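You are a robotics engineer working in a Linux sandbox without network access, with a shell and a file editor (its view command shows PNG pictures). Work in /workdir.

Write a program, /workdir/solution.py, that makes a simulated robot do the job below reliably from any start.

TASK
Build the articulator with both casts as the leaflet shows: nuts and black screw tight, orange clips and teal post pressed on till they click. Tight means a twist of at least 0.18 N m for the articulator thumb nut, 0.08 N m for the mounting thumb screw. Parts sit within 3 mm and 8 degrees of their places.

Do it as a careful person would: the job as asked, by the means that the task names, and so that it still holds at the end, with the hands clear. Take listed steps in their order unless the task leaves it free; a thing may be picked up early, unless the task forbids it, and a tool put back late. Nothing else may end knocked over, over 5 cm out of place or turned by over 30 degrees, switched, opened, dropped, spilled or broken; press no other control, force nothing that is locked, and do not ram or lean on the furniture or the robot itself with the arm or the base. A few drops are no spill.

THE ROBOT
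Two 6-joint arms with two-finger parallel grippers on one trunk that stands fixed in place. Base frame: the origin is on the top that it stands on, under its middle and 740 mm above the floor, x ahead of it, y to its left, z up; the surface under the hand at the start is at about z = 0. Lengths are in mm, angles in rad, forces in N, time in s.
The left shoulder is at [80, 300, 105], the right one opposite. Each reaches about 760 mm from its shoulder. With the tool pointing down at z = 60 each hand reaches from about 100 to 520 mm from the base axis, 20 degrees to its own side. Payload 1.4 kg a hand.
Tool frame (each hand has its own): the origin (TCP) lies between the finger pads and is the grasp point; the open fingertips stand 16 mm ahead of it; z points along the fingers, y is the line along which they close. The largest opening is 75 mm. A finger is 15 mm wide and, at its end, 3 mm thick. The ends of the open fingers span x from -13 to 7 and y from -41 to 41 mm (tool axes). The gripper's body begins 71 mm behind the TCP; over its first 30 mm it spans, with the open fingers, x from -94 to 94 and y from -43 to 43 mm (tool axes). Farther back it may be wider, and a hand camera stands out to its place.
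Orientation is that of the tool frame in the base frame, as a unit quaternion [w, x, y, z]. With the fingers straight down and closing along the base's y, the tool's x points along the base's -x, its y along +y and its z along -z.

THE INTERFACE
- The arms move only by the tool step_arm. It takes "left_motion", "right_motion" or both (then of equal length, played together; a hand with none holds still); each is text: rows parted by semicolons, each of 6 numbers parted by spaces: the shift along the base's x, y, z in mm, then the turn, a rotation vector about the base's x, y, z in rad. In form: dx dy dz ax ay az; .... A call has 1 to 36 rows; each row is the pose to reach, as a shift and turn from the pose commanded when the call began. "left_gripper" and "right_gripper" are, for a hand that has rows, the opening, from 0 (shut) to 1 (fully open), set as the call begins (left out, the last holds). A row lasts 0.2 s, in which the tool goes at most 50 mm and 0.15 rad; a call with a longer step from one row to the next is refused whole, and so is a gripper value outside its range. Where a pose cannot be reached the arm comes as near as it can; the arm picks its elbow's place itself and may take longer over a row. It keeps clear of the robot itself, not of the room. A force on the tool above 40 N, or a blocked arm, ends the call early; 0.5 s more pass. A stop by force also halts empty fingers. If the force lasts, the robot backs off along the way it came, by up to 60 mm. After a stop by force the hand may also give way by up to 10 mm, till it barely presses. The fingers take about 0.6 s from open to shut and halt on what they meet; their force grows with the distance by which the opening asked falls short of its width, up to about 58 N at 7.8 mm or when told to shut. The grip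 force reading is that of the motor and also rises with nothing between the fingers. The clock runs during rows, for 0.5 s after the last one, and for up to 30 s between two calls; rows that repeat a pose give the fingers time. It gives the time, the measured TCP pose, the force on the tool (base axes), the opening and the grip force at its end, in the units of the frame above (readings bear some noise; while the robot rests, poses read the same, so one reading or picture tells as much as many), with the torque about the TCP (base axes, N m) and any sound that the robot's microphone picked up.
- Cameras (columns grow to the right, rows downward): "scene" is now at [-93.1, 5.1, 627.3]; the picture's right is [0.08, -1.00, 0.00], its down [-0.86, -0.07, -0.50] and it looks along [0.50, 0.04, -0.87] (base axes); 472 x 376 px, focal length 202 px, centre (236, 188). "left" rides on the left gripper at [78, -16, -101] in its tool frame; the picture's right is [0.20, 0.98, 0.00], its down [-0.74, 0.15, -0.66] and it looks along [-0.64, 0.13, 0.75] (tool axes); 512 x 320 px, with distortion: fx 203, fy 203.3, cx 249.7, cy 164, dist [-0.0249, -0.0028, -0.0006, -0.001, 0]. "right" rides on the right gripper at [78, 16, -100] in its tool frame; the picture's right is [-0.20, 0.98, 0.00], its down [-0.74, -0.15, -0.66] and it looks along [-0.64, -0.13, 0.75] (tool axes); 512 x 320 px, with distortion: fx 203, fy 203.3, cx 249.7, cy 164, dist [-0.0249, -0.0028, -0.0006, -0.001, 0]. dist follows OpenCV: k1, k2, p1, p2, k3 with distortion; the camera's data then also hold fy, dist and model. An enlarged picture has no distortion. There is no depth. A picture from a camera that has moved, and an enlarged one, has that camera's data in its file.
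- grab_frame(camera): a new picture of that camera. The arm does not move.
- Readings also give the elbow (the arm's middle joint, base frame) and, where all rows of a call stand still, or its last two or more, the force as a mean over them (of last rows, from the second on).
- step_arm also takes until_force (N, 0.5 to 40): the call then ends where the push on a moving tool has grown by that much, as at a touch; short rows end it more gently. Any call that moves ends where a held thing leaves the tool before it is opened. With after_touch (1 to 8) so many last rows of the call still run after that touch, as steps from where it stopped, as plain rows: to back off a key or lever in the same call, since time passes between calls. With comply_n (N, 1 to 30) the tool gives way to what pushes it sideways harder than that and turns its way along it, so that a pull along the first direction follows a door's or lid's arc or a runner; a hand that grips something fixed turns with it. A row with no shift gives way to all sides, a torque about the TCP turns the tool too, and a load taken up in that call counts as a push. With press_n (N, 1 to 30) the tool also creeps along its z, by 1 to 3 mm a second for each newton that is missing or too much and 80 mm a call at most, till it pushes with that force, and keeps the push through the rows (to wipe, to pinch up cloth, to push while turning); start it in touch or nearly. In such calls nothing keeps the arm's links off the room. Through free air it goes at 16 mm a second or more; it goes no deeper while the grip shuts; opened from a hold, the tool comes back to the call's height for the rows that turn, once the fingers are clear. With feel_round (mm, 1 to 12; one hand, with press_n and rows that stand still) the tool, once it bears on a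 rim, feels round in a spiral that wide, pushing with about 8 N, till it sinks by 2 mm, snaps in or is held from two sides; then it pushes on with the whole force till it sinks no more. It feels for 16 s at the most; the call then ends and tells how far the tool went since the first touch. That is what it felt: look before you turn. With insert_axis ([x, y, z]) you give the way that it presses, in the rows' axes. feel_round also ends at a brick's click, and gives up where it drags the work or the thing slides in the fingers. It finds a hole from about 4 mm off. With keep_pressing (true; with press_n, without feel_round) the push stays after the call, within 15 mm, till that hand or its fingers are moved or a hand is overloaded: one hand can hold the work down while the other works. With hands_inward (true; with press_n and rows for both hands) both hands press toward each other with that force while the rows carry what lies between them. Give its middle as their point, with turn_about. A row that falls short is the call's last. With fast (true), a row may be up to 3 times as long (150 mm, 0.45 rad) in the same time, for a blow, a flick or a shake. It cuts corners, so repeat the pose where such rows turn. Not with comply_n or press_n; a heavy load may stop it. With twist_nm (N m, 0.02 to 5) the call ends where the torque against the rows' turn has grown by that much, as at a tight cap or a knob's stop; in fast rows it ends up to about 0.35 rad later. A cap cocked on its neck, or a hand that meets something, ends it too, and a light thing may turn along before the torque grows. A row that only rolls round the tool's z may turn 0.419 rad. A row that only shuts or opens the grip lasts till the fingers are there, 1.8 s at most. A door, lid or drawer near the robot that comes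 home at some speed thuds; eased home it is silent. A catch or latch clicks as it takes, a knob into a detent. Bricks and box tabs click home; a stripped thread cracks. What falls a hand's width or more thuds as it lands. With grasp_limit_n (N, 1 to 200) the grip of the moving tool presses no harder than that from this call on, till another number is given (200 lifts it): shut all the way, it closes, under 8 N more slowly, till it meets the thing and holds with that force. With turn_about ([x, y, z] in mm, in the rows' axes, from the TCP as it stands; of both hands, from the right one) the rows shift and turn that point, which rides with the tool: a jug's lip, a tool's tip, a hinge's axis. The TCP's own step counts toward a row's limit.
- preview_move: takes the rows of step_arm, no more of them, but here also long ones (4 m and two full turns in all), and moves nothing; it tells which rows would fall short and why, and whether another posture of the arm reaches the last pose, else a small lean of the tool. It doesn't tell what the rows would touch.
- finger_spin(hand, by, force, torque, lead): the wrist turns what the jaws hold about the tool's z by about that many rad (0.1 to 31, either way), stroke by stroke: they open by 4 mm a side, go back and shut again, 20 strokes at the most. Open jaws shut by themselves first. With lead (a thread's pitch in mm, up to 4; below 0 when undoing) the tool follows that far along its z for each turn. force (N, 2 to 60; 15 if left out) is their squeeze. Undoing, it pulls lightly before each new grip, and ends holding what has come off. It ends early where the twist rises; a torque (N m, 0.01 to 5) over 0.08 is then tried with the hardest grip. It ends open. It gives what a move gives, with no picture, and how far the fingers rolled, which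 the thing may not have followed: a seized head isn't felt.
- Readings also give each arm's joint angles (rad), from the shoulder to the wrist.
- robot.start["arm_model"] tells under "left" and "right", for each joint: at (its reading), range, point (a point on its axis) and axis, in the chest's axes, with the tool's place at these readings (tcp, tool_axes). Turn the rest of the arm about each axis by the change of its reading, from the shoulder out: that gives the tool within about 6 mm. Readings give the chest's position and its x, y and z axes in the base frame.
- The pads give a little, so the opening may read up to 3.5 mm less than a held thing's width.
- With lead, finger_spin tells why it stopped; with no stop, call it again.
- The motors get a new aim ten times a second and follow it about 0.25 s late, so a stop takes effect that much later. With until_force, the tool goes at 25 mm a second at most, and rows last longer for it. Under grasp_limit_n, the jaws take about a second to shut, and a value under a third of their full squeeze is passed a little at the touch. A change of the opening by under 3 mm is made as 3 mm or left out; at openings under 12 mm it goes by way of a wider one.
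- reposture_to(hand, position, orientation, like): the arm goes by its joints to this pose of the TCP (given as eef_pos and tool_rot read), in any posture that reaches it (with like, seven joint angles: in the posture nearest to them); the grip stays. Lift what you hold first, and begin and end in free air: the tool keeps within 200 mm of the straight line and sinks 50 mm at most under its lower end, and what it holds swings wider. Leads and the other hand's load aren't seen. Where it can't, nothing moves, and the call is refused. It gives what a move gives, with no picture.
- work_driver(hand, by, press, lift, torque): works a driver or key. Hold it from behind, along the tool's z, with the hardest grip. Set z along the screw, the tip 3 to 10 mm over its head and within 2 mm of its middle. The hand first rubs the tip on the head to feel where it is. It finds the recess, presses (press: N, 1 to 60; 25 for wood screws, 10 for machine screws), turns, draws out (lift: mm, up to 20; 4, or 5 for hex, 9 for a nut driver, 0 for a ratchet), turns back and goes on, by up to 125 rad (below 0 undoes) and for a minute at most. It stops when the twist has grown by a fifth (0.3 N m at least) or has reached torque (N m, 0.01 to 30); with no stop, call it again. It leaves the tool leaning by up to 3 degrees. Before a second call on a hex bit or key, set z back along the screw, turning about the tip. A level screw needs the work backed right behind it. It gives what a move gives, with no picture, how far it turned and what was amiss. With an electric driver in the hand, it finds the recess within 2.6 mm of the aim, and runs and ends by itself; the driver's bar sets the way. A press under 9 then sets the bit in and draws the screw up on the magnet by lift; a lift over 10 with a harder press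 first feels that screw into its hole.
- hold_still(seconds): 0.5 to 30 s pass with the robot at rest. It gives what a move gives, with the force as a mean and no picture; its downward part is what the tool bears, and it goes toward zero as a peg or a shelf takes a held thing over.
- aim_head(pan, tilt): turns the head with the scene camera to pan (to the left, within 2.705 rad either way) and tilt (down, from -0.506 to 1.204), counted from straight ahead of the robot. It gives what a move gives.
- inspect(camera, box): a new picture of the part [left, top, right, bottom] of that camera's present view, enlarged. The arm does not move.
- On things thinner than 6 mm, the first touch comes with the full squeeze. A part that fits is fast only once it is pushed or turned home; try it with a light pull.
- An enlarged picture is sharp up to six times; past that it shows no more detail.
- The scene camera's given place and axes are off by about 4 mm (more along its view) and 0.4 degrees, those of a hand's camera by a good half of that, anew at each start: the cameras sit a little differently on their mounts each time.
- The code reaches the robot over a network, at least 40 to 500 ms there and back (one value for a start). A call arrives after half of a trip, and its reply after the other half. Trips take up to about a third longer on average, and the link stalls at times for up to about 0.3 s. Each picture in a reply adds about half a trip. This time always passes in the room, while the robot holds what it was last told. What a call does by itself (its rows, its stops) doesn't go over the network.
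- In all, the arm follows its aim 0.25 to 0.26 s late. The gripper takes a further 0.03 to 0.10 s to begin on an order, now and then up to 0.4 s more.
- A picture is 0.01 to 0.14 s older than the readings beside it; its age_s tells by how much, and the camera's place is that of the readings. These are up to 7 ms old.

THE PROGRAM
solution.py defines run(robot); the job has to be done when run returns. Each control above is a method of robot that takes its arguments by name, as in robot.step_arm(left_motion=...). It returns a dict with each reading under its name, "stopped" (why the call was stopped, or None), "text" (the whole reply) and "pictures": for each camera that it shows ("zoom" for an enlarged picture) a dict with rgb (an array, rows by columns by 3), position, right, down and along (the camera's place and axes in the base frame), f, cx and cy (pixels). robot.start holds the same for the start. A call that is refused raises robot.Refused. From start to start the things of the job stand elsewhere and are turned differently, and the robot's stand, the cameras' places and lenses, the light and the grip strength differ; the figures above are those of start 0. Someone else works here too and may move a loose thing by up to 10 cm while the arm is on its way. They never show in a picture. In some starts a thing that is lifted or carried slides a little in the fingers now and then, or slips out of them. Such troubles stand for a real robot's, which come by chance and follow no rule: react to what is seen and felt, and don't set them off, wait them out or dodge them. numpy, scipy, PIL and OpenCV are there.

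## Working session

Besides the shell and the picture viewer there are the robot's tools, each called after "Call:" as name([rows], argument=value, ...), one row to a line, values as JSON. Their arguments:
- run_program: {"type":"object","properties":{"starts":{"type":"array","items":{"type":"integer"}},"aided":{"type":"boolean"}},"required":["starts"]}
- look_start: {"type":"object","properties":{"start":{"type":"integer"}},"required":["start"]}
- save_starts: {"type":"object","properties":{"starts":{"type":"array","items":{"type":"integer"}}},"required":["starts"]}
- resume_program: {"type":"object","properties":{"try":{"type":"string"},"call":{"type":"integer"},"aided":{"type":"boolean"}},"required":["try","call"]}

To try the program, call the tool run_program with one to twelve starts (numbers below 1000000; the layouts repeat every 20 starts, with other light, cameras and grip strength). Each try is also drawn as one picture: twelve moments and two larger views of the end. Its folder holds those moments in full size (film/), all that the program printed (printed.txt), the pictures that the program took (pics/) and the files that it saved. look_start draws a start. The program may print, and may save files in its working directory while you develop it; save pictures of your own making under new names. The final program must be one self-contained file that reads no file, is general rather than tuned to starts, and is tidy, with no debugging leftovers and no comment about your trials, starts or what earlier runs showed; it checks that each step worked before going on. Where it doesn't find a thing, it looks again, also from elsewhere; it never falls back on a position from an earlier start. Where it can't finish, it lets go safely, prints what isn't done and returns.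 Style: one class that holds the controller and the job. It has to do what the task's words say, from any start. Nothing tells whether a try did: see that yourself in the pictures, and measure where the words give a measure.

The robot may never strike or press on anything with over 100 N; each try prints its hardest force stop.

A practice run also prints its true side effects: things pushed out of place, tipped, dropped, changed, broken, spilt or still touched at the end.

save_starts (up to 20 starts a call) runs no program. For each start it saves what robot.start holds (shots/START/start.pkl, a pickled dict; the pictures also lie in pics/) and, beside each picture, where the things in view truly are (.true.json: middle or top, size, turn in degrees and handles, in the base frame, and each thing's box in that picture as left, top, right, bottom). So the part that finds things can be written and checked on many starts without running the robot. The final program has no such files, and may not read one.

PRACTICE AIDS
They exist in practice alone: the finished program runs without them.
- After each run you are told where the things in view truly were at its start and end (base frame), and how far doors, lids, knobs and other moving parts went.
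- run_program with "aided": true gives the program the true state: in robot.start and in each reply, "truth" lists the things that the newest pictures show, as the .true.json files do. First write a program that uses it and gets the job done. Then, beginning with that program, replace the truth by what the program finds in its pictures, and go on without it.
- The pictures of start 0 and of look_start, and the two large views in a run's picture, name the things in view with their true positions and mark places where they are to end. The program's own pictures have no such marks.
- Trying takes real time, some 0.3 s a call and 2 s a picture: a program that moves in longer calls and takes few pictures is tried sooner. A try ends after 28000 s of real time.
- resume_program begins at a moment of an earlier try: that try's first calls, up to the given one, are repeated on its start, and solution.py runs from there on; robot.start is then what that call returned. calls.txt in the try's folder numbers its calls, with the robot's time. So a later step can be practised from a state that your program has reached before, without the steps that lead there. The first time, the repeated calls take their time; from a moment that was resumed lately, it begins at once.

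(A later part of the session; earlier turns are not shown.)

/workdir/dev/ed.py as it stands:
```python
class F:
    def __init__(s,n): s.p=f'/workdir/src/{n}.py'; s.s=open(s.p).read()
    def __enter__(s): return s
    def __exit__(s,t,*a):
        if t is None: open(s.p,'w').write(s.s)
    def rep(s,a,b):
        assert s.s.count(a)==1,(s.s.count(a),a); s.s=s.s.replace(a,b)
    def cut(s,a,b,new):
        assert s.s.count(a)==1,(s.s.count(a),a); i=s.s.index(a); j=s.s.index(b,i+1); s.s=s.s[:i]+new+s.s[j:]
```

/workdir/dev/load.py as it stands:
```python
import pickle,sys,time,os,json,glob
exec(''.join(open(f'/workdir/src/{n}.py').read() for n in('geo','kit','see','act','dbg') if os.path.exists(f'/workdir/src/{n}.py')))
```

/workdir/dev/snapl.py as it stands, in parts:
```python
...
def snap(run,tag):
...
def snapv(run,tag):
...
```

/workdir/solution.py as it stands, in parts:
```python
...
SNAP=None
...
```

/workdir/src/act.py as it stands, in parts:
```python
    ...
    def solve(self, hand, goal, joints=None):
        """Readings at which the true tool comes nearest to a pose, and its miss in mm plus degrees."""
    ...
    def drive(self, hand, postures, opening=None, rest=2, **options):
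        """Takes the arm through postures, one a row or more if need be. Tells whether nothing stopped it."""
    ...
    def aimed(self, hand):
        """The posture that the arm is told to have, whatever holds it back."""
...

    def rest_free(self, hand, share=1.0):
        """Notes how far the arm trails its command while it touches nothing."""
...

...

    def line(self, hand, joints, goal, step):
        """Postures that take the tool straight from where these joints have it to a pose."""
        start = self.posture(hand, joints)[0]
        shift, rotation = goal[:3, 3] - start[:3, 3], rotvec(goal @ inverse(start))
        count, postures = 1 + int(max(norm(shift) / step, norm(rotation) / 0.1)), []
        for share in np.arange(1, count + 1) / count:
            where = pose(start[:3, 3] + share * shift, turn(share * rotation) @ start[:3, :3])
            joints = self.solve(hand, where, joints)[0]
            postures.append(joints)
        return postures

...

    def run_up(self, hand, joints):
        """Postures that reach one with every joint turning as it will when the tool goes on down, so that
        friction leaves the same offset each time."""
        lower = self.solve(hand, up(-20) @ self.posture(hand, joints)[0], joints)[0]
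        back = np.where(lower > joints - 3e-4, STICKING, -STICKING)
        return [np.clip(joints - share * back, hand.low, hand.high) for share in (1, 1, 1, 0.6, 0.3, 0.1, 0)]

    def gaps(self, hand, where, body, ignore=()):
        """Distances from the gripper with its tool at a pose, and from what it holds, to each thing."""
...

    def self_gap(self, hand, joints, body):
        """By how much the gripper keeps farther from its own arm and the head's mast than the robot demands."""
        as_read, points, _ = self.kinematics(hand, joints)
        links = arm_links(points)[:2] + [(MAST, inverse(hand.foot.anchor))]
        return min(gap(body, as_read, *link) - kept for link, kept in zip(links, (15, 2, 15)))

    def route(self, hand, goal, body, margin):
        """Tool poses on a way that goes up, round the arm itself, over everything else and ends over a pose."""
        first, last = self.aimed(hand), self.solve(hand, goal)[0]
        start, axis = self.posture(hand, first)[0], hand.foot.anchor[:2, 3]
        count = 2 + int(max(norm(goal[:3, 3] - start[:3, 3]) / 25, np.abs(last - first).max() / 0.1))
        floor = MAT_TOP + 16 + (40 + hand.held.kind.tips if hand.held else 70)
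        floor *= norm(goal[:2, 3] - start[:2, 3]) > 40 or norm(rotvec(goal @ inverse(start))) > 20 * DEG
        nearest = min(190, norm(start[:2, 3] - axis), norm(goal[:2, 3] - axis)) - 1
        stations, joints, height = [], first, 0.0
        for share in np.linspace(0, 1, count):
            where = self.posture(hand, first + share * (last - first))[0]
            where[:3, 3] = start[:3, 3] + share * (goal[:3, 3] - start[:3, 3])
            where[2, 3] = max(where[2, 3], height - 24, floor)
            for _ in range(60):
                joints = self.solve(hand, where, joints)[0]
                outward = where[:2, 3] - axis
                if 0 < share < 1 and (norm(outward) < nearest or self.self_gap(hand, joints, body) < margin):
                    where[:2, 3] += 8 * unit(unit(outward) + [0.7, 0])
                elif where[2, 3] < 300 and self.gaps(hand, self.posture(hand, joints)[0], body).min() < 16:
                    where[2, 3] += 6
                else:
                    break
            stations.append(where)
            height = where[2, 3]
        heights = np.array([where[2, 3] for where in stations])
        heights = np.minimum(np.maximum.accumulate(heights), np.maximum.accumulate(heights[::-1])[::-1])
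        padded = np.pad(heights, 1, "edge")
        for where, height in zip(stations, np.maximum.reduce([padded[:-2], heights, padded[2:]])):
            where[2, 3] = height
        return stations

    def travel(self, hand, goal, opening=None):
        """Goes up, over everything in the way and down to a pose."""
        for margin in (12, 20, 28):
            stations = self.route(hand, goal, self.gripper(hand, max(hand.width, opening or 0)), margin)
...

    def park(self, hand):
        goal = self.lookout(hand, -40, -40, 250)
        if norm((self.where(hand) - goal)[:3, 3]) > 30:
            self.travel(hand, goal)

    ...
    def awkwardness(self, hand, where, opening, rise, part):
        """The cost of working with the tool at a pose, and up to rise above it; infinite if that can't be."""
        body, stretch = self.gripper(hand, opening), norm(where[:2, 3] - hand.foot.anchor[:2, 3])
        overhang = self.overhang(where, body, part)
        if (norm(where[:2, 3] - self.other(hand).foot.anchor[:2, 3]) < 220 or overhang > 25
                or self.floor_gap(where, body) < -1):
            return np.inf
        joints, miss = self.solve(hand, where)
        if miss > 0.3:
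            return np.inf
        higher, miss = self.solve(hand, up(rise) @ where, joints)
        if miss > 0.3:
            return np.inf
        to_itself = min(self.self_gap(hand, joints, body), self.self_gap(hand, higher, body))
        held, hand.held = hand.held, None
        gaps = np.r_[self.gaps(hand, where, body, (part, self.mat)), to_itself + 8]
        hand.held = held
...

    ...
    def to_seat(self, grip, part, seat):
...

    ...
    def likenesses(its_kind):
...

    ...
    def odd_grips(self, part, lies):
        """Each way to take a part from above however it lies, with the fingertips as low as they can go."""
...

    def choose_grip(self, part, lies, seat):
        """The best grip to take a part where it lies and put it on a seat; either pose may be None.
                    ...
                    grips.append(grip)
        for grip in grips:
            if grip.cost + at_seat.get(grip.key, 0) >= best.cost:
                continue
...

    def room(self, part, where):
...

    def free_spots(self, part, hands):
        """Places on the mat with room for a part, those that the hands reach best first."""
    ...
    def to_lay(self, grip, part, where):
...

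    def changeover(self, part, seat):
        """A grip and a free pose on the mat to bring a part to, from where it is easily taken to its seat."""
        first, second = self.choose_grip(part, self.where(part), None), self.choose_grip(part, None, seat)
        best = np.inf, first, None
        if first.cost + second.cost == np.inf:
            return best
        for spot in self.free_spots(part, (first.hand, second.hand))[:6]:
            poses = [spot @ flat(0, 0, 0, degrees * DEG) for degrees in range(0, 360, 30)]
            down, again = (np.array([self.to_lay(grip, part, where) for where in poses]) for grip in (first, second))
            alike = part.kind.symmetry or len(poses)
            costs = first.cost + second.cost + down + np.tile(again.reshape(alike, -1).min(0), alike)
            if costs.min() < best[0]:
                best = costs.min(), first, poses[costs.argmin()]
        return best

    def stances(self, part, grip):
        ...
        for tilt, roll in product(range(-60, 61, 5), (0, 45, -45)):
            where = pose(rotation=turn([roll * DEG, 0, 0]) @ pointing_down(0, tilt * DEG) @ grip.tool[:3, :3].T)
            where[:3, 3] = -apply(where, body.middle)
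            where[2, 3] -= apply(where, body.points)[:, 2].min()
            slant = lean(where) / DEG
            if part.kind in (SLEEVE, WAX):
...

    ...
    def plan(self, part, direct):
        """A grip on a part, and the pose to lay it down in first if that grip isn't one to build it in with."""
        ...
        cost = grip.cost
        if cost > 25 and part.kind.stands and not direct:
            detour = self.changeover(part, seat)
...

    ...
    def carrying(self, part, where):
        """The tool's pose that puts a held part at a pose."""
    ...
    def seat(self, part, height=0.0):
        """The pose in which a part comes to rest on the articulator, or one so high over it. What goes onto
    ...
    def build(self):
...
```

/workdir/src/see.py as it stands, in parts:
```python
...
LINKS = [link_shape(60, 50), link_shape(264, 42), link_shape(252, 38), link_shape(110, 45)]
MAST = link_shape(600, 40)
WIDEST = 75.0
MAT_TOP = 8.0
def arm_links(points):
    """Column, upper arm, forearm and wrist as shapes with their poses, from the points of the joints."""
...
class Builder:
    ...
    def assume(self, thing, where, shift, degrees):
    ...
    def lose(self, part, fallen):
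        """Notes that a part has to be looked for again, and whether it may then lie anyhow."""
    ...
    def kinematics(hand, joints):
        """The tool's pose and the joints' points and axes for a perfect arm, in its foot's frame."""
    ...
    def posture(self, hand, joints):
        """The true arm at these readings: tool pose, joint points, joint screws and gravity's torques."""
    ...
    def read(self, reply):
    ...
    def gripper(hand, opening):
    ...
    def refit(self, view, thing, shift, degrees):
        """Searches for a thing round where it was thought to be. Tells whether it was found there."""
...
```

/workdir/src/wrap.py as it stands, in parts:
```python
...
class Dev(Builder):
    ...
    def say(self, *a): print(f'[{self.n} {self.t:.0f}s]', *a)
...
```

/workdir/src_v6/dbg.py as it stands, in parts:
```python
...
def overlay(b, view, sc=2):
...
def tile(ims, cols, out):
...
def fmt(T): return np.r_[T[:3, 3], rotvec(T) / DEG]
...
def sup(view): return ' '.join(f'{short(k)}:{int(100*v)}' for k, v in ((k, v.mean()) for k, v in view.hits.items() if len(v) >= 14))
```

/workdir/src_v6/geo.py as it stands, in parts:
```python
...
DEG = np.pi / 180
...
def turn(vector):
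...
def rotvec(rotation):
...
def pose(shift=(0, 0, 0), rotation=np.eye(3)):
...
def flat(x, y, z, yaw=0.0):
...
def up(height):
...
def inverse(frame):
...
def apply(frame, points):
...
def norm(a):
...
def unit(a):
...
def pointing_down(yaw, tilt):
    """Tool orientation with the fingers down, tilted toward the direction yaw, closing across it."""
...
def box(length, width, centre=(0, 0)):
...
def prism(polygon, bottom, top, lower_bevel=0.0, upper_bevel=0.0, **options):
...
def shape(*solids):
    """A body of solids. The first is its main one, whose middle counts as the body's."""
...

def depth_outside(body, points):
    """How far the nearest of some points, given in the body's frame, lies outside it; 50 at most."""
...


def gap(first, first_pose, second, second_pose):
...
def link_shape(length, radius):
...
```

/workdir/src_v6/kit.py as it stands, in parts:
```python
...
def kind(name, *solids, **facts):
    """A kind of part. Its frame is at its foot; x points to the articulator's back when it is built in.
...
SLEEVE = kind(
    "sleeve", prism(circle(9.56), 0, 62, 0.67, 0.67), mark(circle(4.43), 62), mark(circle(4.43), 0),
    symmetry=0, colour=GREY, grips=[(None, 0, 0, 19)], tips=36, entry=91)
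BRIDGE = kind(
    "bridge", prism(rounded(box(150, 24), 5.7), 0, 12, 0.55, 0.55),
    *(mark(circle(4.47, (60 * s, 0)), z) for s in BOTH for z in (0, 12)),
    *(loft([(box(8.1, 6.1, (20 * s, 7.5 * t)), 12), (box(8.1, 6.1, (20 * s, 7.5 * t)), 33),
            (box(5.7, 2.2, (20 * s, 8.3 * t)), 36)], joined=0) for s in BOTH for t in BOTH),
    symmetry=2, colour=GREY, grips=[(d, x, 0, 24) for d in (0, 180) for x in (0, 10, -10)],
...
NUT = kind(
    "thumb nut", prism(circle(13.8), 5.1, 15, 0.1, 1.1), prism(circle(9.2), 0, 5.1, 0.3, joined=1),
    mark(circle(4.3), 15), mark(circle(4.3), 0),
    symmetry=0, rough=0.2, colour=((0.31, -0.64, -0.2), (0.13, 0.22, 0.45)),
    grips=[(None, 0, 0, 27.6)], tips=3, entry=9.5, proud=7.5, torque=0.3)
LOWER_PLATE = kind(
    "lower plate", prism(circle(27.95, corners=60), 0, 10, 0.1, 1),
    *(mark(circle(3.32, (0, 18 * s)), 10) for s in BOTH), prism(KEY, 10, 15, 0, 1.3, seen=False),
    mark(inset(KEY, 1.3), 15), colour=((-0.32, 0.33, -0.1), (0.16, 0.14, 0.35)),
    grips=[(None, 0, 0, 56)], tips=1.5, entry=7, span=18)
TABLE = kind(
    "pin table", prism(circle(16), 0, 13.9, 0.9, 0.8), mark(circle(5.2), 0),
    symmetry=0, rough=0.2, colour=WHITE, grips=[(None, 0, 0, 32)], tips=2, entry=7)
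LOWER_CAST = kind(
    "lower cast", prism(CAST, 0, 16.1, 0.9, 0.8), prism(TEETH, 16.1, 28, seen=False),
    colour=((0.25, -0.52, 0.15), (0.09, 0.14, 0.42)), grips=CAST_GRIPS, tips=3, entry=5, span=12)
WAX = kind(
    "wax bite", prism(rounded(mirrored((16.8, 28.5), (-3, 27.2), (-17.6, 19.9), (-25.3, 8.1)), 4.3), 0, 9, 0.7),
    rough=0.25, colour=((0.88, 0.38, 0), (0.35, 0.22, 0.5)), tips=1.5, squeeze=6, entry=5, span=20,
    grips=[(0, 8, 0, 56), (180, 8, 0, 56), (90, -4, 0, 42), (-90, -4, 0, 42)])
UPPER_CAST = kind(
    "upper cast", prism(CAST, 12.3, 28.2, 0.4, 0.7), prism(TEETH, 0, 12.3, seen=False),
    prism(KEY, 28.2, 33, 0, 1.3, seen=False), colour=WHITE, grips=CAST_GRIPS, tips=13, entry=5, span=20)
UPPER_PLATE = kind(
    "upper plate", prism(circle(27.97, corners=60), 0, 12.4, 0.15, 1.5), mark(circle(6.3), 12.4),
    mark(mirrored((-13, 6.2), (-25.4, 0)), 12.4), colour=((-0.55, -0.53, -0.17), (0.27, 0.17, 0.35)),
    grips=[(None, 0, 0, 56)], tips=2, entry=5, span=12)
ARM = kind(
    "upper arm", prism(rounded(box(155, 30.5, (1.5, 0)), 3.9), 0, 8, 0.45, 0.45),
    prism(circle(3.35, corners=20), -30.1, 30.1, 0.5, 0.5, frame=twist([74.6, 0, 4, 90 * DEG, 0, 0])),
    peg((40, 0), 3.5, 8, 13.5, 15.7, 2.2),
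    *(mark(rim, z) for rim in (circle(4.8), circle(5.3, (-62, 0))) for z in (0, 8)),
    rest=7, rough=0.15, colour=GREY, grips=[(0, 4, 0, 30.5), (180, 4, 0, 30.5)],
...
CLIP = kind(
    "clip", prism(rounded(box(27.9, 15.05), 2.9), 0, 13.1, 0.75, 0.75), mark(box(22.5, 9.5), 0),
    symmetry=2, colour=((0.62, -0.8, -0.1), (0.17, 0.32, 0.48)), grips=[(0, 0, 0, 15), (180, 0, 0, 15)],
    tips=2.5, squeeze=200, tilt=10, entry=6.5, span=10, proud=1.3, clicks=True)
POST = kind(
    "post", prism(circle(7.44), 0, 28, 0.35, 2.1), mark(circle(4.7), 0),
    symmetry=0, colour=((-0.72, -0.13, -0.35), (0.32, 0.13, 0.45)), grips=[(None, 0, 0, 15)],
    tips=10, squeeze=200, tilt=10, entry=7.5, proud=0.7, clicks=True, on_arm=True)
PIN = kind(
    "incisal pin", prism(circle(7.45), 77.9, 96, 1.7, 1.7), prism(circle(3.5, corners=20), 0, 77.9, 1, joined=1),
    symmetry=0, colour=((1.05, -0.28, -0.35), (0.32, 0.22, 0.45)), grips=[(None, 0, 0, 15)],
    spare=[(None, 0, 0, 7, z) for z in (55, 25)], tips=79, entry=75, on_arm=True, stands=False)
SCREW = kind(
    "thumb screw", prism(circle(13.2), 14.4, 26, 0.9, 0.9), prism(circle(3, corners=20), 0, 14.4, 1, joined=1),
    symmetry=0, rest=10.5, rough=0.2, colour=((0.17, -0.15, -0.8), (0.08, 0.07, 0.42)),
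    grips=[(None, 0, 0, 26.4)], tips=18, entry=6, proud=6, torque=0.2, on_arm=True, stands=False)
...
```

```bash
cd /workdir && python3 - <<'E'
exec(open('dev/ed.py').read())
with F('see') as f:
    f.rep("MAST = link_shape(600, 40)\n", "FOOT, MAST = shape(prism(box(72, 200), -64, -10)), link_shape(600, 40)\n")
with F('geo') as f:
    f.rep('''def depth_outside(''','''def resting(body, rotation):
    """The pose in which a body so turned touches a floor, with its middle over the origin."""
    return pose(np.r_[-rotation[:2] @ body.middle, -(body.points @ rotation[2]).min()], rotation)


def depth_outside(''')
with F('act') as f:
    f.cut('    def line(self, hand','    def run_up(','''    def line(self, hand, joints, goals, step):
        """Postures that take the tool from where these joints have it straight from pose to pose."""
        postures = []
        for goal in goals:
            start = self.posture(hand, joints)[0]
            shift, rotation = goal[:3, 3] - start[:3, 3], rotvec(goal @ inverse(start))
            count = 1 + int(max(norm(shift) / step, norm(rotation) / 0.1))
            for share in np.arange(1, count + 1) / count:
                where = pose(start[:3, 3] + share * shift, turn(share * rotation) @ start[:3, :3])
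                joints = self.solve(hand, where, joints)[0]
                postures.append(joints)
        return postures

    def glide(self, hand, goal, step=8, **options):
        return self.drive(hand, self.line(hand, self.aimed(hand), [goal], step), **options)

''')
    f.cut('    def self_gap(','    def park(','''    def self_gap(self, hand, joints, body):
        """By how much the gripper and wrist keep farther from the robot itself than it demands."""
        as_read, points, _ = self.kinematics(hand, joints)
        links = arm_links(points)[:2] + [(FOOT, np.eye(4)), (MAST, inverse(hand.foot.anchor))]
        wrist = norm(apply(hand.foot.anchor, points[3:])[:, :2]).min() - 95
        return min(wrist, *(gap(body, as_read, *link) - kept for link, kept in zip(links, (15, 3, 9, 15))))

    def make_way(self, hand, where, joints, body, nearest, margin):
        """Shifts a tool pose outward until it is clear of the robot, and up until it is clear of all else.
        Returns its posture."""
        for _ in range(60):
            joints = self.solve(hand, where, joints)[0]
            outward = where[:2, 3] - hand.foot.anchor[:2, 3]
            if norm(outward) < nearest or norm(outward) < 420 and self.self_gap(hand, joints, body) < margin:
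                where[:2, 3] += 8 * unit(unit(outward) + [0.7, 0])
            elif where[2, 3] < 300 and self.gaps(hand, self.posture(hand, joints)[0], body).min() < 16:
                where[2, 3] += 6
            else:
                break
        return joints

    def route(self, hand, start, goal, body, margin):
        """Tool poses on a way from over one pose, round the robot and over everything else, to over another."""
        first, last = self.aimed(hand), self.solve(hand, goal)[0]
        count = 2 + int(max(norm(goal[:3, 3] - start[:3, 3]) / 25, np.abs(last - first).max() / 0.1))
        floor = MAT_TOP + 16 + (40 + hand.held.kind.tips if hand.held else 70)
        floor *= norm(goal[:2, 3] - start[:2, 3]) > 40 or norm(rotvec(goal @ inverse(start))) > 20 * DEG
        nearest = min(190, *(norm((end - hand.foot.anchor)[:2, 3]) for end in (start, goal))) - 1
        stations, postures, height = [], [first], 0.0
        for share in np.linspace(0, 1, count):
            where = self.posture(hand, first + share * (last - first))[0]
            where[:3, 3] = start[:3, 3] + share * (goal[:3, 3] - start[:3, 3])
            where[2, 3] = max(where[2, 3], height - 24, floor)
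            postures.append(self.make_way(hand, where, postures[-1], body, nearest, margin))
            stations.append(where)
            height = where[2, 3]
        heights = np.array([where[2, 3] for where in stations])
        heights = np.minimum(np.maximum.accumulate(heights), np.maximum.accumulate(heights[::-1])[::-1])
        padded = np.pad(heights, 1, "edge")
        heights = np.maximum.reduce([padded[:-2], heights, padded[2:]])
        for where, joints, height in zip(stations, postures[1:], heights):
            if height > where[2, 3]:
                where[2, 3] = height
                self.make_way(hand, where, joints, body, nearest, margin)
        return stations

    def travel(self, hand, goal, opening=None):
        """Goes up, over everything in the way and down to a pose."""
        for margin in (8, 16, 26):
            start = self.posture(hand, self.aimed(hand))[0]
            stations = self.route(hand, start, goal, self.gripper(hand, max(hand.width, opening or 0)), margin)
            leaving, arriving = (up(np.clip((station - end)[2, 3], 0, 40)) @ end
                                 for station, end in ((stations[0], start), (stations[-1], goal)))
            if norm((stations[0] - start)[:3, 3]) > 4:
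                self.drive(hand, self.line(hand, self.aimed(hand), [leaving, stations[0]], 12), rest=1)
            postures = self.line(hand, self.aimed(hand), stations[1:], 35)
            postures += postures[-1:] * 2 + self.line(hand, postures[-1], [arriving, goal], 10)
            if self.drive(hand, postures[:-1] + self.run_up(hand, postures[-1]), opening):
                self.rest_free(hand)
                return
        self.balked.append((hand, goal))
        raise InterruptedError(f"the {hand.name} arm was stopped on its way")

''')
    f.cut('    def choose_grip(','        for grip in grips:\n            if grip.cost + at_seat','''    def slanting_grips(self, part):
        """The ways to take a fallen pin or screw by its head, so that it can be brought upright in the hand."""
        for grip in self.odd_grips(part, self.where(part)):
            if abs(grip.tilt) < 65 and abs(grip.tool[2, 1]) < 0.1 and grip.width == part.kind.grips[0][3]:
                grip.cost += ((grip.tilt - 10) / 20) ** 2
                yield grip

    def choose_grip(self, part, lies, seat):
        """The best grip to take a part where it lies and put it on a seat; either pose may be None."""
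        best, at_seat = Record(cost=np.inf), {}
        grips = self.slanting_grips(part) if part.fallen and not part.kind.stands else self.grips(part.kind)
''')
    f.cut('    def changeover(','            costs = first.cost','''    def changeover(self, part, seat):
        """A grip and a free pose on the mat to bring a part to, from where it is easily taken to its seat."""
        lies = self.where(part)
        first, second = self.choose_grip(part, lies, None), self.choose_grip(part, None, seat)
        best = np.inf, first, None
        if first.cost + second.cost == np.inf or not (part.kind.stands or part.fallen):
            return best
        stance = np.eye(4) if part.kind.stands else resting(part.kind.shape, lies[:3, :3])
        for spot in self.free_spots(part, (first.hand, second.hand))[:6]:
            poses = [spot @ flat(0, 0, 0, degrees * DEG) @ stance for degrees in range(0, 360, 30)]
            down, again = (np.array([self.to_lay(grip, part, where) for where in poses]) for grip in (first, second))
            alike = part.kind.symmetry or (len(poses) if part.kind.stands else 1)
''')
    f.rep('''            where = pose(rotation=turn([roll * DEG, 0, 0]) @ pointing_down(0, tilt * DEG) @ grip.tool[:3, :3].T)
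            where[:3, 3] = -apply(where, body.middle)
            where[2, 3] -= apply(where, body.points)[:, 2].min()
''','''            where = resting(body, turn([roll * DEG, 0, 0]) @ pointing_down(0, tilt * DEG) @ grip.tool[:3, :3].T)
''')
    f.rep("if cost > 25 and part.kind.stands and not direct:","if cost > 25 and not direct:")
    f.rep("to_itself + 8]","to_itself + 6]")
E
cat > /tmp/a.py <<'E'
exec(open('dev/snapl.py').read())
import time
b=snap('027_start28','7'); print(b.plan(b.parts[7],False)[1])
b=snap('033_start29','15'); pin=b.parts[15]
rng=np.random.default_rng(0)
for k in range(8):
    x,y,yaw=rng.uniform(190,330),rng.choice([240,300,380,-60,-200]),rng.uniform(0,360)
    T=flat(x,y,8,yaw*DEG)@resting(pin.kind.shape,turn([0,87*DEG,0])); b.assume(pin,T,(0,0,0),(0,0,0)); pin.fallen=True
    print('--',round(x),y,round(yaw),'room',round(b.room(pin,T))); t=time.process_time(); g,s=b.plan(pin,False); print('   ->',g.hand.name,g.tilt,round(g.cost,1),s is not None,round(time.process_time()-t))
E
python3 /tmp/a.py | cut -c1-170
```

```text
[459 0s] grip lower cast (8) right yaw 90 tilt 20 cost 25.1 0.6s take seat
[459 0s] grip lower cast (8) right yaw -90 tilt 0 cost 3.6 0.4s take 
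[459 0s] grip lower cast (8) left yaw 0 tilt 20 cost 2.8 0.6s  seat
[459 0s] changeover 9.1 [ 197.6   -56.89    8.      0.     -0.   -120.09]
[[ -0.5    0.87  -0.   197.6 ]
 [ -0.87  -0.5   -0.   -56.89]
 [ -0.     0.     1.     8.  ]
 [  0.     0.     0.     1.  ]]
-- 279 380 15 room -4
[748 0s] no grip incisal pin (16) 0.4s
[748 0s] no grip incisal pin (16) 0.3s
[748 0s] grip incisal pin (16) left yaw 0 tilt 50 cost 6.0 3.6s  seat
[748 0s] changeover inf None
[748 0s] TURNOVER incisal pin (16) cost 43 left w 15 lean 87 -> 90 tilts 8 5 to [335. 228.] 3s
   -> left 95 0.4 True 8
-- 192 300 293 room 0
[748 0s] grip incisal pin (16) left yaw -67 tilt 27 cost 8.6 1.4s take seat
   -> left 60 8.6 False 1
-- 318 380 263 room 3
[748 0s] grip incisal pin (16) left yaw -97 tilt 37 cost 7.2 1.3s take seat
   -> left 50 7.2 False 1
-- 266 -60 337 room 50
[748 0s] grip incisal pin (16) right yaw -15 tilt 31 cost 17.1 1.1s take seat
   -> right 60 17.1 False 1
-- 304 -60 309 room 14
[748 0s] grip incisal pin (16) right yaw -43 tilt 31 cost 32.6 2.0s take seat
[748 0s] grip incisal pin (16) right yaw 129 tilt 32 cost 13.6 0.4s take 
[748 0s] grip incisal pin (16) left yaw 0 tilt 50 cost 6.0 4.0s  seat
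[748 0s] changeover 22.2 [ 277.21  -72.05   11.25  119.35    9.17 -125.77]
   -> right -55 13.6 True 7
-- 195 240 263 room 50
[748 0s] no grip incisal pin (16) 0.5s
[748 0s] no grip incisal pin (16) 0.5s
[748 0s] grip incisal pin (16) left yaw 0 tilt 50 cost 6.0 3.4s  seat
[748 0s] changeover inf None
[748 0s] TURNOVER incisal pin (16) cost 43 left w 15 lean 87 -> 90 tilts 3 0 to [335. 228.] 4s
   -> left 90 0.5 True 8
-- 215 240 195 room -1
[748 0s] grip incisal pin (16) left yaw 15 tilt 27 cost 17.8 0.7s take seat
   -> left -60 17.8 False 1
-- 232 -200 152 room 50
[748 0s] grip incisal pin (16) right yaw 152 tilt 37 cost 7.6 2.2s take seat
   -> right 50 7.6 False 2
```

```bash
cd /workdir && python3 dev/make.py --snap 027_start29:15 --stop 16
```

```text
/workdir/runs/027_start29 call 748
```

Call:
resume_program(try="027_start29", call=748, aided=true)

```text
start 29: the program ran to its end; ended at 1438 s after 49 calls; force stops 0; side effects: none; picture: runs/035_start29/film.png
truly, at the start (base frame, mm): column sleeve middle [286.0, 215.0, 39.0], turned -90.0 degrees; column sleeve middle [286.0, 265.0, 39.0], turned -90.0 degrees; hinge bridge middle [233.0, 315.0, 26.0], turned 0.0 degrees; pin table middle [266.0, -395.0, 14.0], turned -90.0 degrees; lower mounting plate middle [186.0, -220.0, 16.0], turned -90.0 degrees; lower study cast middle [184.0, -310.0, 22.0], turned -90.0 degrees; upper study cast middle [270.0, -315.0, 25.0], turned -90.0 degrees; upper mounting plate middle [274.0, -225.0, 14.0], turned -90.0 degrees; upper arm middle [236.0, 385.0, 23.0], turned -90.0 degrees; incisal pin middle [191.0, 460.0, 56.0], turned -90.0 degrees; articulator thumb nut middle [344.0, -240.0, 16.0], turned -90.0 degrees; hinge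 clip middle [231.0, 210.0, 15.0], turned -90.0 degrees; articulator thumb nut middle [344.0, -305.0, 16.0], turned -90.0 degrees; hinge clip middle [231.0, 262.0, 15.0], turned -90.0 degrees; rest post middle [176.0, 230.0, 22.0], turned -90.0 degrees; jaw leaflet middle [551.0, 255.0, 133.0], turned -90.0 degrees
truly, at the end (base frame, mm): column sleeve middle [310.0, 25.0, 53.0], turned -122.0 degrees; column sleeve middle [310.0, 145.0, 53.0], turned -123.0 degrees; hinge bridge middle [310.0, 85.0, 102.0], turned -90.0 degrees; pin table middle [174.0, 85.0, 28.0], turned -15.0 degrees; lower mounting plate middle [236.0, 85.0, 30.0], turned -89.0 degrees; lower study cast middle [232.0, 86.0, 46.0], turned -90.0 degrees; wax bite middle [232.0, 86.0, 61.0], turned -90.0 degrees; upper study cast middle [232.0, 86.0, 78.0], turned -90.0 degrees; upper mounting plate middle [236.0, 86.0, 96.0], turned -90.0 degrees; upper arm middle [237.0, 86.0, 110.0], turned -91.0 degrees; incisal pin middle [174.0, 88.0, 83.0], turned 151.0 degrees; articulator thumb nut middle [310.0, 25.0, 103.0], turned -44.0 degrees; hinge clip middle [310.0, 65.0, 120.0], turned -89.0 degrees; articulator thumb nut middle [310.0, 145.0, 103.0], turned -43.0 degrees; hinge clip middle [310.0, 105.0, 120.0], turned -90.0 degrees; mounting thumb screw middle [236.0, 460.0, 32.0], turned -90.0 degrees
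[748 0s] SNAP 15
[748 0s] grip incisal pin (16) left yaw 45 tilt 25 cost 4.2 1.4s take seat
[759 1388s] grasp True 14.0 tool miss [-0.66 -0.98 -0.2 ] at [185.5 465.4   7.8  -0.3  -0.    0.5]
[764 1403s]   misfit 3.89 [-3.5 -1.1 75.5] [-1.2  0.8 -0.3]
[767 1406s]   misfit 3.23 [ 0.3 -3.1 78.1] [ 0.9 -0.3 -0.1]
[770 1409s]   misfit 2.38 [ 0.3 -2.2 77.9] [ 0.5 -0.4 -0.2]
[773 1412s]   misfit 1.18 [ 0.5 -1.1 79.8] [-0.  -0.1 -0.1]
[776 1416s]   misfit 1.7 [ 0.6 -1.6 67.9] [-0.   0.1  0.7]
[779 1420s]   misfit 2.12 [ 0.7 -1.9 10. ] [ 0.7 -0.4  0.2]
[781 1420s]   misfit 2.43 [ 0.9 -2.1 10. ] [ 0.7 -0.4  0.5]
[784 1424s]   misfit 0.93 [ 0.5 -0.8  4.9] [-0.2  0.   0.2]
[787 1428s]   misfit 1.59 [ 1.1 -1.   5. ] [ 0.2 -0.3  0.3]
[790 1431s]   misfit 1.07 [ 1.  -0.1  4.6] [0.3 0.1 0.3]
[793 1433s]   misfit 1.77 [ 1.4 -0.9 -1.3] [ 0.7 -0.1  0.3]
[797 1437s]   misfit 2.03 [ 1.5 -1.  -0.7] [ 0.9 -0.8  0.4]
[797 1437s] placed incisal pin (16) [ -60.5    -1.03   25.8    -0.29   -1.43 -119.64] base [230.82  90.12   8.2   -0.    -0.03   0.1 ]
[797 1437s] SNAP 16
real clock 18:28:23
real time 148 cpu 9
```

```bash
cd /workdir && cat > src/x_slip.py <<'E'

WORD = dict(zip([k.name for k in (SLEEVE,BRIDGE,NUT,LOWER_PLATE,TABLE,LOWER_CAST,WAX,UPPER_CAST,UPPER_PLATE,ARM,CLIP,POST,PIN,SCREW)],'sleeve,bridge,thumb nut,lower mounting,pin table,lower study,wax,upper study,upper mounting,upper arm,clip,post,incisal,screw'.split(',')))
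def true_now(b, part):
    for l in b.log[::-1]:
        T = l[2].get('truth')
        if T: return [(t.get('centre'), t.get('tilt')) for t in (T['things'] if isinstance(T, dict) else T) if WORD[part.kind.name] in t.get('name', '')]
def experiment(b):
    rng = np.random.default_rng(int(b.hands[0].joints.sum() * 1e6) % 100000 + SEED)
    drops = set(DROPS or rng.choice(17, N_DROPS, False)); b.say('DROPS', sorted(int(d) for d in drops))
    old_put, old_ex = Dev.put, Dev.examine
    def ex(self, part, point): r = old_ex(self, part, point); self.say('  examined', r, true_now(self, part)); return r
    def put(self, part, grip):
        k = self.parts.index(part)
        if k not in drops: return old_put(self, part, grip)
        drops.remove(k); hand = grip.hand; start = self.where(hand)
        turned = min(self.likenesses(part.kind), key=lambda t: self.to_seat(grip, part, self.seat(part) @ t))
        stations = self.route(hand, start, self.carrying(part, self.seat(part, part.kind.entry + 4) @ turned), hand.body, 8)
        n = 1 + int(rng.uniform(0, 0.7) * len(stations))
        self.drive(hand, self.line(hand, self.aimed(hand), [up(30) @ start], 12) + self.line(hand, self.aimed(hand), stations[:n], 35)[1:], rest=0)
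        hand.held = None; self.lose(part, True); self.say('DROPPED', part.name, self.where(part)[:3, 3].round())
        self.drive(hand, [self.aimed(hand)], grip.width + 8, rest=3)
        raise InterruptedError('dropped')
    Dev.put, Dev.examine = put, ex
    b.build()
    print(' ' * 2500)
DROPS, N_DROPS, SEED = [15, 16], 5, 0
E
python3 dev/make.py --snap 027_start29:15 --exp x_slip
```

```text
/workdir/runs/027_start29 call 748
```

Call:
resume_program(try="027_start29", call=748, aided=true)

```text
start 29: the program ran to its end; ended at 2451 s after 490 calls; force stops 0; side effects: none; picture: runs/036_start29/film.png
truly, at the start (base frame, mm): column sleeve middle [286.0, 215.0, 39.0], turned -90.0 degrees; column sleeve middle [286.0, 265.0, 39.0], turned -90.0 degrees; hinge bridge middle [233.0, 315.0, 26.0], turned 0.0 degrees; pin table middle [266.0, -395.0, 14.0], turned -90.0 degrees; lower mounting plate middle [186.0, -220.0, 16.0], turned -90.0 degrees; lower study cast middle [184.0, -310.0, 22.0], turned -90.0 degrees; upper study cast middle [270.0, -315.0, 25.0], turned -90.0 degrees; upper mounting plate middle [274.0, -225.0, 14.0], turned -90.0 degrees; upper arm middle [236.0, 385.0, 23.0], turned -90.0 degrees; incisal pin middle [191.0, 460.0, 56.0], turned -90.0 degrees; articulator thumb nut middle [344.0, -240.0, 16.0], turned -90.0 degrees; hinge clip middle [231.0, 210.0, 15.0], turned -90.0 degrees; articulator thumb nut middle [344.0, -305.0, 16.0], turned -90.0 degrees; hinge clip middle [231.0, 262.0, 15.0], turned -90.0 degrees; rest post middle [176.0, 230.0, 22.0], turned -90.0 degrees; jaw leaflet middle [551.0, 255.0, 133.0], turned -90.0 degrees
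truly, at the end (base frame, mm): column sleeve middle [310.0, 25.0, 53.0], turned -122.0 degrees; column sleeve middle [310.0, 145.0, 53.0], turned -123.0 degrees; hinge bridge middle [310.0, 86.0, 102.0], turned -90.0 degrees; pin table middle [174.0, 86.0, 28.0], turned -15.0 degrees; lower mounting plate middle [236.0, 85.0, 30.0], turned -90.0 degrees; lower study cast middle [233.0, 86.0, 46.0], turned -91.0 degrees; wax bite middle [233.0, 86.0, 61.0], turned -93.0 degrees; upper study cast middle [233.0, 86.0, 78.0], turned -93.0 degrees; upper mounting plate middle [238.0, 86.0, 96.0], turned -95.0 degrees; upper arm middle [237.0, 85.0, 110.0], turned -90.0 degrees; incisal pin middle [174.0, 85.0, 83.0], turned -78.0 degrees; articulator thumb nut middle [310.0, 25.0, 103.0], turned -43.0 degrees; hinge clip middle [310.0, 66.0, 120.0], turned -89.0 degrees; articulator thumb nut middle [310.0, 145.0, 103.0], turned -43.0 degrees; hinge clip middle [310.0, 106.0, 120.0], turned -90.0 degrees; mounting thumb screw middle [236.0, 85.0, 112.0], turned -154.0 degrees
                                                                                                                                                                                                                                                                                                                                                                                                                                                                                                                                                                                                                                                                                                                                                                                                                                                                                                                                                                                                                                                                                                                                                                                                                                                                                                                                                           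                                                                                                                                                                                                                                                                                                                                                                                                                                                                                                                                                                                                                                                                                                                                                                                                                                                                                                                                                                                                                                                                                                                                                                                             
real clock 22:36:09
real time 2050 cpu 130
```

```bash
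cd /workdir && cat > dev/lg.sh <<'E'
#!/bin/bash
# usage: lg.sh run_glob [from] [to]
grep -v "  pic \|stroke: part\|SNAP\|^ *$" runs/$1*/printed.txt | awk -v a=${2:-0} -v b=${3:-99999} '{n=substr($1,2)+0; if (substr($1,1,1)!="[") n=last; last=n; if (n>=a && n<=b) print}' | sed -e "s/hand out of reach, approached as far as the arm can/OOR/; s/; the commanded pose is now the measured one//; s/  */ /g" | cut -c1-${W:-190}
E
chmod +x dev/lg.sh; dev/lg.sh 036 | grep -v misfit
```

```text
[748 0s] DROPS [15, 16]
[748 0s] grip incisal pin (16) left yaw 45 tilt 25 cost 4.2 1.4s take seat
[759 1388s] grasp True 14.0 tool miss [-0.89 -0.97 -0.57] at [185.9 465. 7.8 -0.3 -0.1 1.4]
[760 1393s] DROPPED incisal pin (16) [255. 341. 48.]
Trying again: dropped.
[761 1394s] SEARCH incisal pin (16)
[770 1418s] RECOGNISE incisal pin (16) 3 [254. 341.] score 0.55 share 0.00 [209. 323. 145.] lean 103
[770 1418s] examined False [([208.0, 335.0, 14.0], 87)]
[810 1525s] RECOGNISE incisal pin (16) 3 [160 340] score 0.61 share 0.99 [202. 340. 14.] lean 86
[812 1525s] examined True [([208.0, 335.0, 14.0], 87)]
[812 1525s] no grip incisal pin (16) 0.5s
[812 1525s] no grip incisal pin (16) 0.5s
[812 1525s] grip incisal pin (16) left yaw -2 tilt 45 cost 4.6 3.4s seat
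[812 1525s] changeover inf None
[812 1525s] TURNOVER incisal pin (16) cost 52 left w 15 lean 85 -> 90 tilts 29 20 to [335. 228.] 5s
[823 1554s] grasp True 13.6 tool miss [0.1 0.27 0.19] at [ 250.1 340.8 8.4 119.2 -2.4 -131.2]
[824 1557s] step_arm {'stopped': 'stopped in row 10 (left hand): the held thing left the tool'}
Trying again: the incisal pin (16) slipped from the fingers.
[824 1557s] SEARCH incisal pin (16)
[839 1592s] RECOGNISE incisal pin (16) 3 [171. 341.] score 0.60 share 0.97 [209. 336. 14.] lean 86
[841 1592s] examined True [([215.0, 331.0, 14.0], 87)]
[841 1592s] no grip incisal pin (16) 0.5s
[841 1592s] no grip incisal pin (16) 0.5s
[841 1592s] grip incisal pin (16) left yaw -1 tilt 45 cost 4.6 3.7s seat
[841 1592s] changeover inf None
[841 1592s] TURNOVER incisal pin (16) cost 52 left w 15 lean 86 -> 90 tilts 28 20 to [335. 228.] 5s
[852 1623s] grasp True 13.6 tool miss [-0.69 0.01 0.08] at [ 257.1 335.2 9.1 121.4 -0.4 -131.3]
[853 1625s] step_arm {'stopped': 'stopped in row 3 (left hand): the held thing left the tool'}
Trying again: the incisal pin (16) slipped from the fingers.
[853 1625s] SEARCH incisal pin (16)
[868 1660s] RECOGNISE incisal pin (16) 3 [171. 334.] score 0.61 share 0.98 [208. 328. 14.] lean 86
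[884 1699s] RECOGNISE incisal pin (16) 3 [169. 327.] score 0.61 share 0.99 [208. 328. 14.] lean 85
[900 1738s] RECOGNISE incisal pin (16) 3 [169. 327.] score 0.61 share 0.99 [208. 328. 14.] lean 86
[902 1738s] examined False [([215.0, 323.0, 14.0], 87)]
[943 1848s] RECOGNISE incisal pin (16) 3 [168 328] score 0.61 share 0.98 [208. 329. 14.] lean 87
[945 1848s] examined True [([215.0, 323.0, 14.0], 87)]
[945 1848s] no grip incisal pin (16) 0.5s
[945 1848s] no grip incisal pin (16) 0.5s
[945 1848s] grip incisal pin (16) left yaw 0 tilt 45 cost 4.6 3.7s seat
[945 1848s] changeover inf None
[945 1848s] TURNOVER incisal pin (16) cost 55 left w 7 lean 86 -> 90 tilts 14 10 to [335. 228.] 6s
[956 1880s] grasp True 5.6 tool miss [-1.05 1.05 -0.14] at [ 255.1 331.2 4. 115.8 1.7 -133.7]
[964 1902s] SEARCH incisal pin (16)
[976 1936s] RECOGNISE incisal pin (16) 3 [330. 315.] score 0.62 share 0.96 [332. 274. 14.] lean 87
[978 1936s] examined True [([338.0, 268.0, 14.0], 87)]
[978 1936s] grip incisal pin (16) left yaw 93 tilt 35 cost 6.5 1.4s take seat
[989 1965s] grasp True 14.0 tool miss [ 1.65 -0. -0.56] at [333.2 226.4 9.4 -65. 69.1 77.3]
[1030 2016s] placed incisal pin (16) [-60.34 -3.05 26.12 -0.08 -0.15 -60.02] base [230.26 90.64 8.2 0.01 -0.03 0.22]
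[1030 2016s] grip thumb screw (17) left yaw 0 tilt 15 cost 1.9 1.9s take seat
[1041 2037s] grasp True 25.6 tool miss [-0.47 -0.05 -1.44] at [229.5 465.4 18.6 0.1 -0.4 0.6]
[1042 2040s] DROPPED thumb screw (17) [253. 333. 55.]
Trying again: dropped.
[1043 2042s] SEARCH thumb screw (17)
[1052 2064s] RECOGNISE thumb screw (17) 3 [254. 333.] score 0.75 share 0.89 [254. 334. 21.] lean 1
[1054 2064s] examined True [([260.0, 329.0, 21.0], 0)]
[1054 2064s] grip thumb screw (17) left yaw 22 tilt 11 cost 1.4 13.6s take seat
[1064 2099s] grasp True 26.0 tool miss [-0.71 0.01 -1.09] at [254. 333.8 8. -0.7 -0.5 53.1]
[1078 2118s] placed thumb screw (17) [ 0.01 -0.48 96.81 -0.18 -0.29 1.16] base [230.48 90. 8.17 0.01 -0.03 0.34]
[1078 2118s] stroke left -61 -171
[1201 2407s] step_arm {'stopped': 'stopped in row 23 (left hand): the torque grew by the amount asked'}
[1222 2426s] TIGHTEN True [-0.05, 0.0, 0.04, 0.09, 0.14, 0.13, 0.16, 0.15, 0.19, 0.13, 0.23, 0.25] J6 -9.3 w 25.2 25.2
[1233 2437s] arm [-0.1 0.16 93.78 0.11 0.08 -0.02]
[1235 2437s] placed thumb screw (17) [-0.01 0.26 91.03 0.3 -0.07 1.24] base [230.65 89.94 8.13 0.01 -0.03 0.46]
The articulator is built.
real clock 22:36:09
real time 2050 cpu 130
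```

```bash
cd /workdir; awk '{n=substr($1,2)+0; if (n>=866 && n<=902 || n>=990 && n<=1030) print}' runs/036_start29/printed.txt | cut -c1-200; ls runs/036_start29/pics | sed -n '1,3p'; ls runs/036_start29/pics | grep -c png; ls runs/036_start29/ | grep ov_ | tr '\n' ' '; cat dev/mont.py | head -20
```

```text
[868 1660s] RECOGNISE incisal pin (16) 3 [171. 334.] score 0.61 share 0.98 [208. 328.  14.] lean 86
[869 1660s]   pic l 203  [-0.1  0.  -0.1  0.  -0.  -0. ] mat:100 bas:100 pin7:100 inc16:54 lef:97  
[870 1660s]   pic l 1002  [0. 0. 0. 0. 0. 0.] inc16:38  
[884 1699s] RECOGNISE incisal pin (16) 3 [169. 327.] score 0.61 share 0.99 [208. 328.  14.] lean 85
[885 1699s]   pic l 203  [-0.2 -0.  -0.1  0.   0.  -0. ] mat:100 bas:100 inc16:54 lef:100  
[886 1699s]   pic l 952  [0. 0. 0. 0. 0. 0.] inc16:42  
[900 1738s] RECOGNISE incisal pin (16) 3 [169. 327.] score 0.61 share 0.99 [208. 328.  14.] lean 86
[901 1738s]   pic l 203  [-0.1  0.  -0.1  0.   0.  -0. ] mat:100 bas:100 inc16:50 lef:100  
[902 1738s]   pic l 966  [0. 0. 0. 0. 0. 0.] inc16:40  
[902 1738s]   examined False [([215.0, 323.0, 14.0], 87)]
[994 1980s]   misfit 5.2 [-4.9  1.2 79.3] [-0.1  1.1  0.1]
[997 1983s]   misfit 2.39 [ 1.  -1.9 80.3] [-0.2 -1.5  0.5]
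[1000 1986s]   misfit 2.15 [ 1.3 -1.5 79.8] [-0.1 -0.7 -0.2]
[1003 1989s]   misfit 1.91 [ 1.7 -0.7 79.9] [ 0.1 -0.3 -0.1]
[1006 1992s]   misfit 1.35 [ 1.2  0.3 79.6] [0.3 0.1 0. ]
[1009 1996s]   misfit 4.32 [ 1.7 -3.9 68.3] [ 0.1 -0.4  0.8]
[1012 2000s]   misfit 1.19 [-0.2  1.   6.8] [ 0.3  1.  -0.1]
[1014 2000s]   misfit 1.44 [-0.3  1.2  6.8] [ 0.3  1.1 -0.2]
[1017 2004s]   misfit 1.49 [-0.3  1.4  6.5] [-0.1  0.2 -0.1]
[1020 2007s]   misfit 1.52 [-0.7  1.3  5.5] [-0.1  0.4 -0.1]
[1023 2010s]   misfit 0.7 [0.  0.6 4.6] [ 0.2 -0.3  0.2]
[1026 2012s]   misfit 3.76 [ 2.  -3.  -0.3] [ 0.2 -1.2  0.2]
[1030 2016s]   misfit 3.5 [ 1.7 -3.  -0.4] [ 0.  -0.2 -0. ]
[1030 2016s] placed incisal pin (16) [-60.34  -3.05  26.12  -0.08  -0.15 -60.02] base [230.26  90.64   8.2    0.01  -0.03   0.22]
[1030 2016s] SNAP 16
[1030 2016s] grip thumb screw (17) left yaw 0 tilt 15 cost 1.9 1.9s take seat
1000_left.json
1000_left.png
1001_zoom.json
239
ov_0811.jpg ov_0869.jpg ov_0870.jpg ov_0885.jpg ov_0886.jpg ov_0901.jpg ov_0902.jpg import sys
from PIL import Image, ImageDraw
# usage: mont.py out cols scale files...
out=sys.argv[1]; cols=int(sys.argv[2]); sc=float(sys.argv[3]); fs=sys.argv[4:]
ims=[Image.open(f).convert('RGB') for f in fs]
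ims=[i.resize((int(i.width*sc),int(i.height*sc)),Image.LANCZOS) for i in ims]
w=max(i.width for i in ims); h=max(i.height for i in ims)
W=Image.new('RGB',(w*cols,h*((len(ims)+cols-1)//cols)))
for k,(i,f) in enumerate(zip(ims,fs)):
    d=ImageDraw.Draw(i); d.rectangle([0,0,120,12],fill=(0,0,0)); d.text((1,1),f.split('/')[-1][:-4],fill=(255,255,0))
    W.paste(i,((k%cols)*w,(k//cols)*h))
W.save(out)
```

```bash
cd /workdir/runs/036_start29 && python3 ../../dev/mont.py /tmp/o.png 2 0.8 ov_0869.jpg ov_0870.jpg && python3 ../../dev/mont.py /tmp/o2.png 3 0.85 $(ls pics/{848,849,851,852,822,823}_*.png) 2>&1 | tail -1
```

```text
ls: cannot access 'pics/849_*.png': No such file or directory
ls: cannot access 'pics/822_*.png': No such file or directory
ls: cannot access 'pics/823_*.png': No such file or directory
```

View /tmp/o.png

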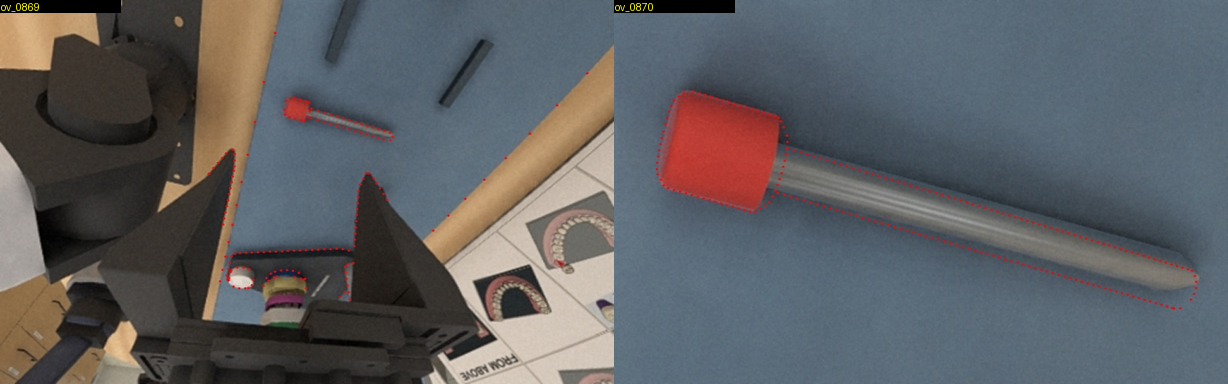

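View /tmp/o2.png

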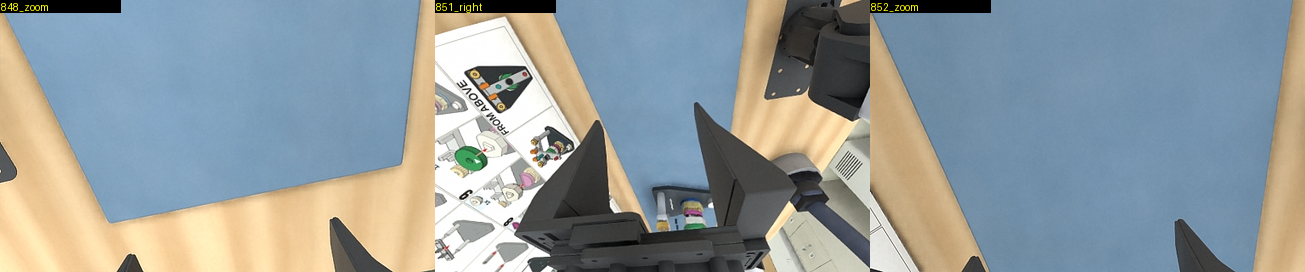

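```bash
cd /workdir && cat > /tmp/a.py <<'E'
exec(open('dev/snapl.py').read())
ims=[]
for tag in ('v870','v811'):
    b,v=snapv('036',tag); pin=b.parts[15]
    ims.append(cv2.resize(v.rgb.astype(np.uint8),None,fx=1.2,fy=1.2,interpolation=cv2.INTER_CUBIC))
    print(tag, fmt(b.where(pin)), b.refit(v,pin,(1,1,1),(2,2,2)), sup(v), fmt(b.where(pin)))
    ims.append(overlay(b,v,1.2))
    if tag=='v870': c=cv2.resize(v.rgb[180:290,400:512].astype(np.uint8),None,fx=4,fy=4,interpolation=cv2.INTER_CUBIC)
ims[2]=c[:384]
tile(ims,2,'/tmp/o.png')
E
python3 /tmp/a.py; awk -F' ' '$1>=842 && $1<=856' runs/036_start29/calls.txt | cut -c1-80 | tr '\n' ';'; ls -t runs/036_start29/pics | grep png | sort -n | sed -n '50,75p' | tr '\n' ' '
```

```text
[870 0s] REFIT incisal pin (16) True inc16:84 [ 256.71  329.27    9.08  118.54   -2.09 -131.16]
v870 [ 256.69  327.46   11.21  120.94   -4.13 -128.72] True inc16:84 [ 256.71  329.27    9.08  118.54   -2.09 -131.16]
[811 0s] REFIT incisal pin (16) False inc16:45 [ 249.39  341.05   11.1   121.33   -0.92 -129.34]
v811 [ 249.39  341.05   11.1   121.33   -0.92 -129.34] False inc16:45 [ 249.39  341.05   11.1   121.33   -0.92 -129.34]
842 1607.7 s step_arm;843 1615.0 s step_arm;844 1615.2 s grab_frame;845 1615.5 s inspect;846 1617.8 s step_arm;847 1617.9 s grab_frame;848 1618.3 s inspect;849 1619.8 s step_arm;850 1623.0 s step_arm;851 1623.2 s grab_frame;852 1623.5 s inspect;853 1624.8 s step_arm;854 1626.9 s step_arm;855 1634.8 s step_arm;856 1637.5 s step_arm;902_zoom.png 903_left.png 904_zoom.png 907_left.png 908_zoom.png 910_left.png 911_zoom.png 914_left.png 915_zoom.png 920_left.png 921_zoom.png 925_left.png 926_zoom.png 930_left.png 931_zoom.png 932_left.png 933_zoom.png 938_left.png 939_zoom.png 942_left.png 943_zoom.png 947_left.png 948_zoom.png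 949_left.png 950_zoom.png 954_left.png 
```

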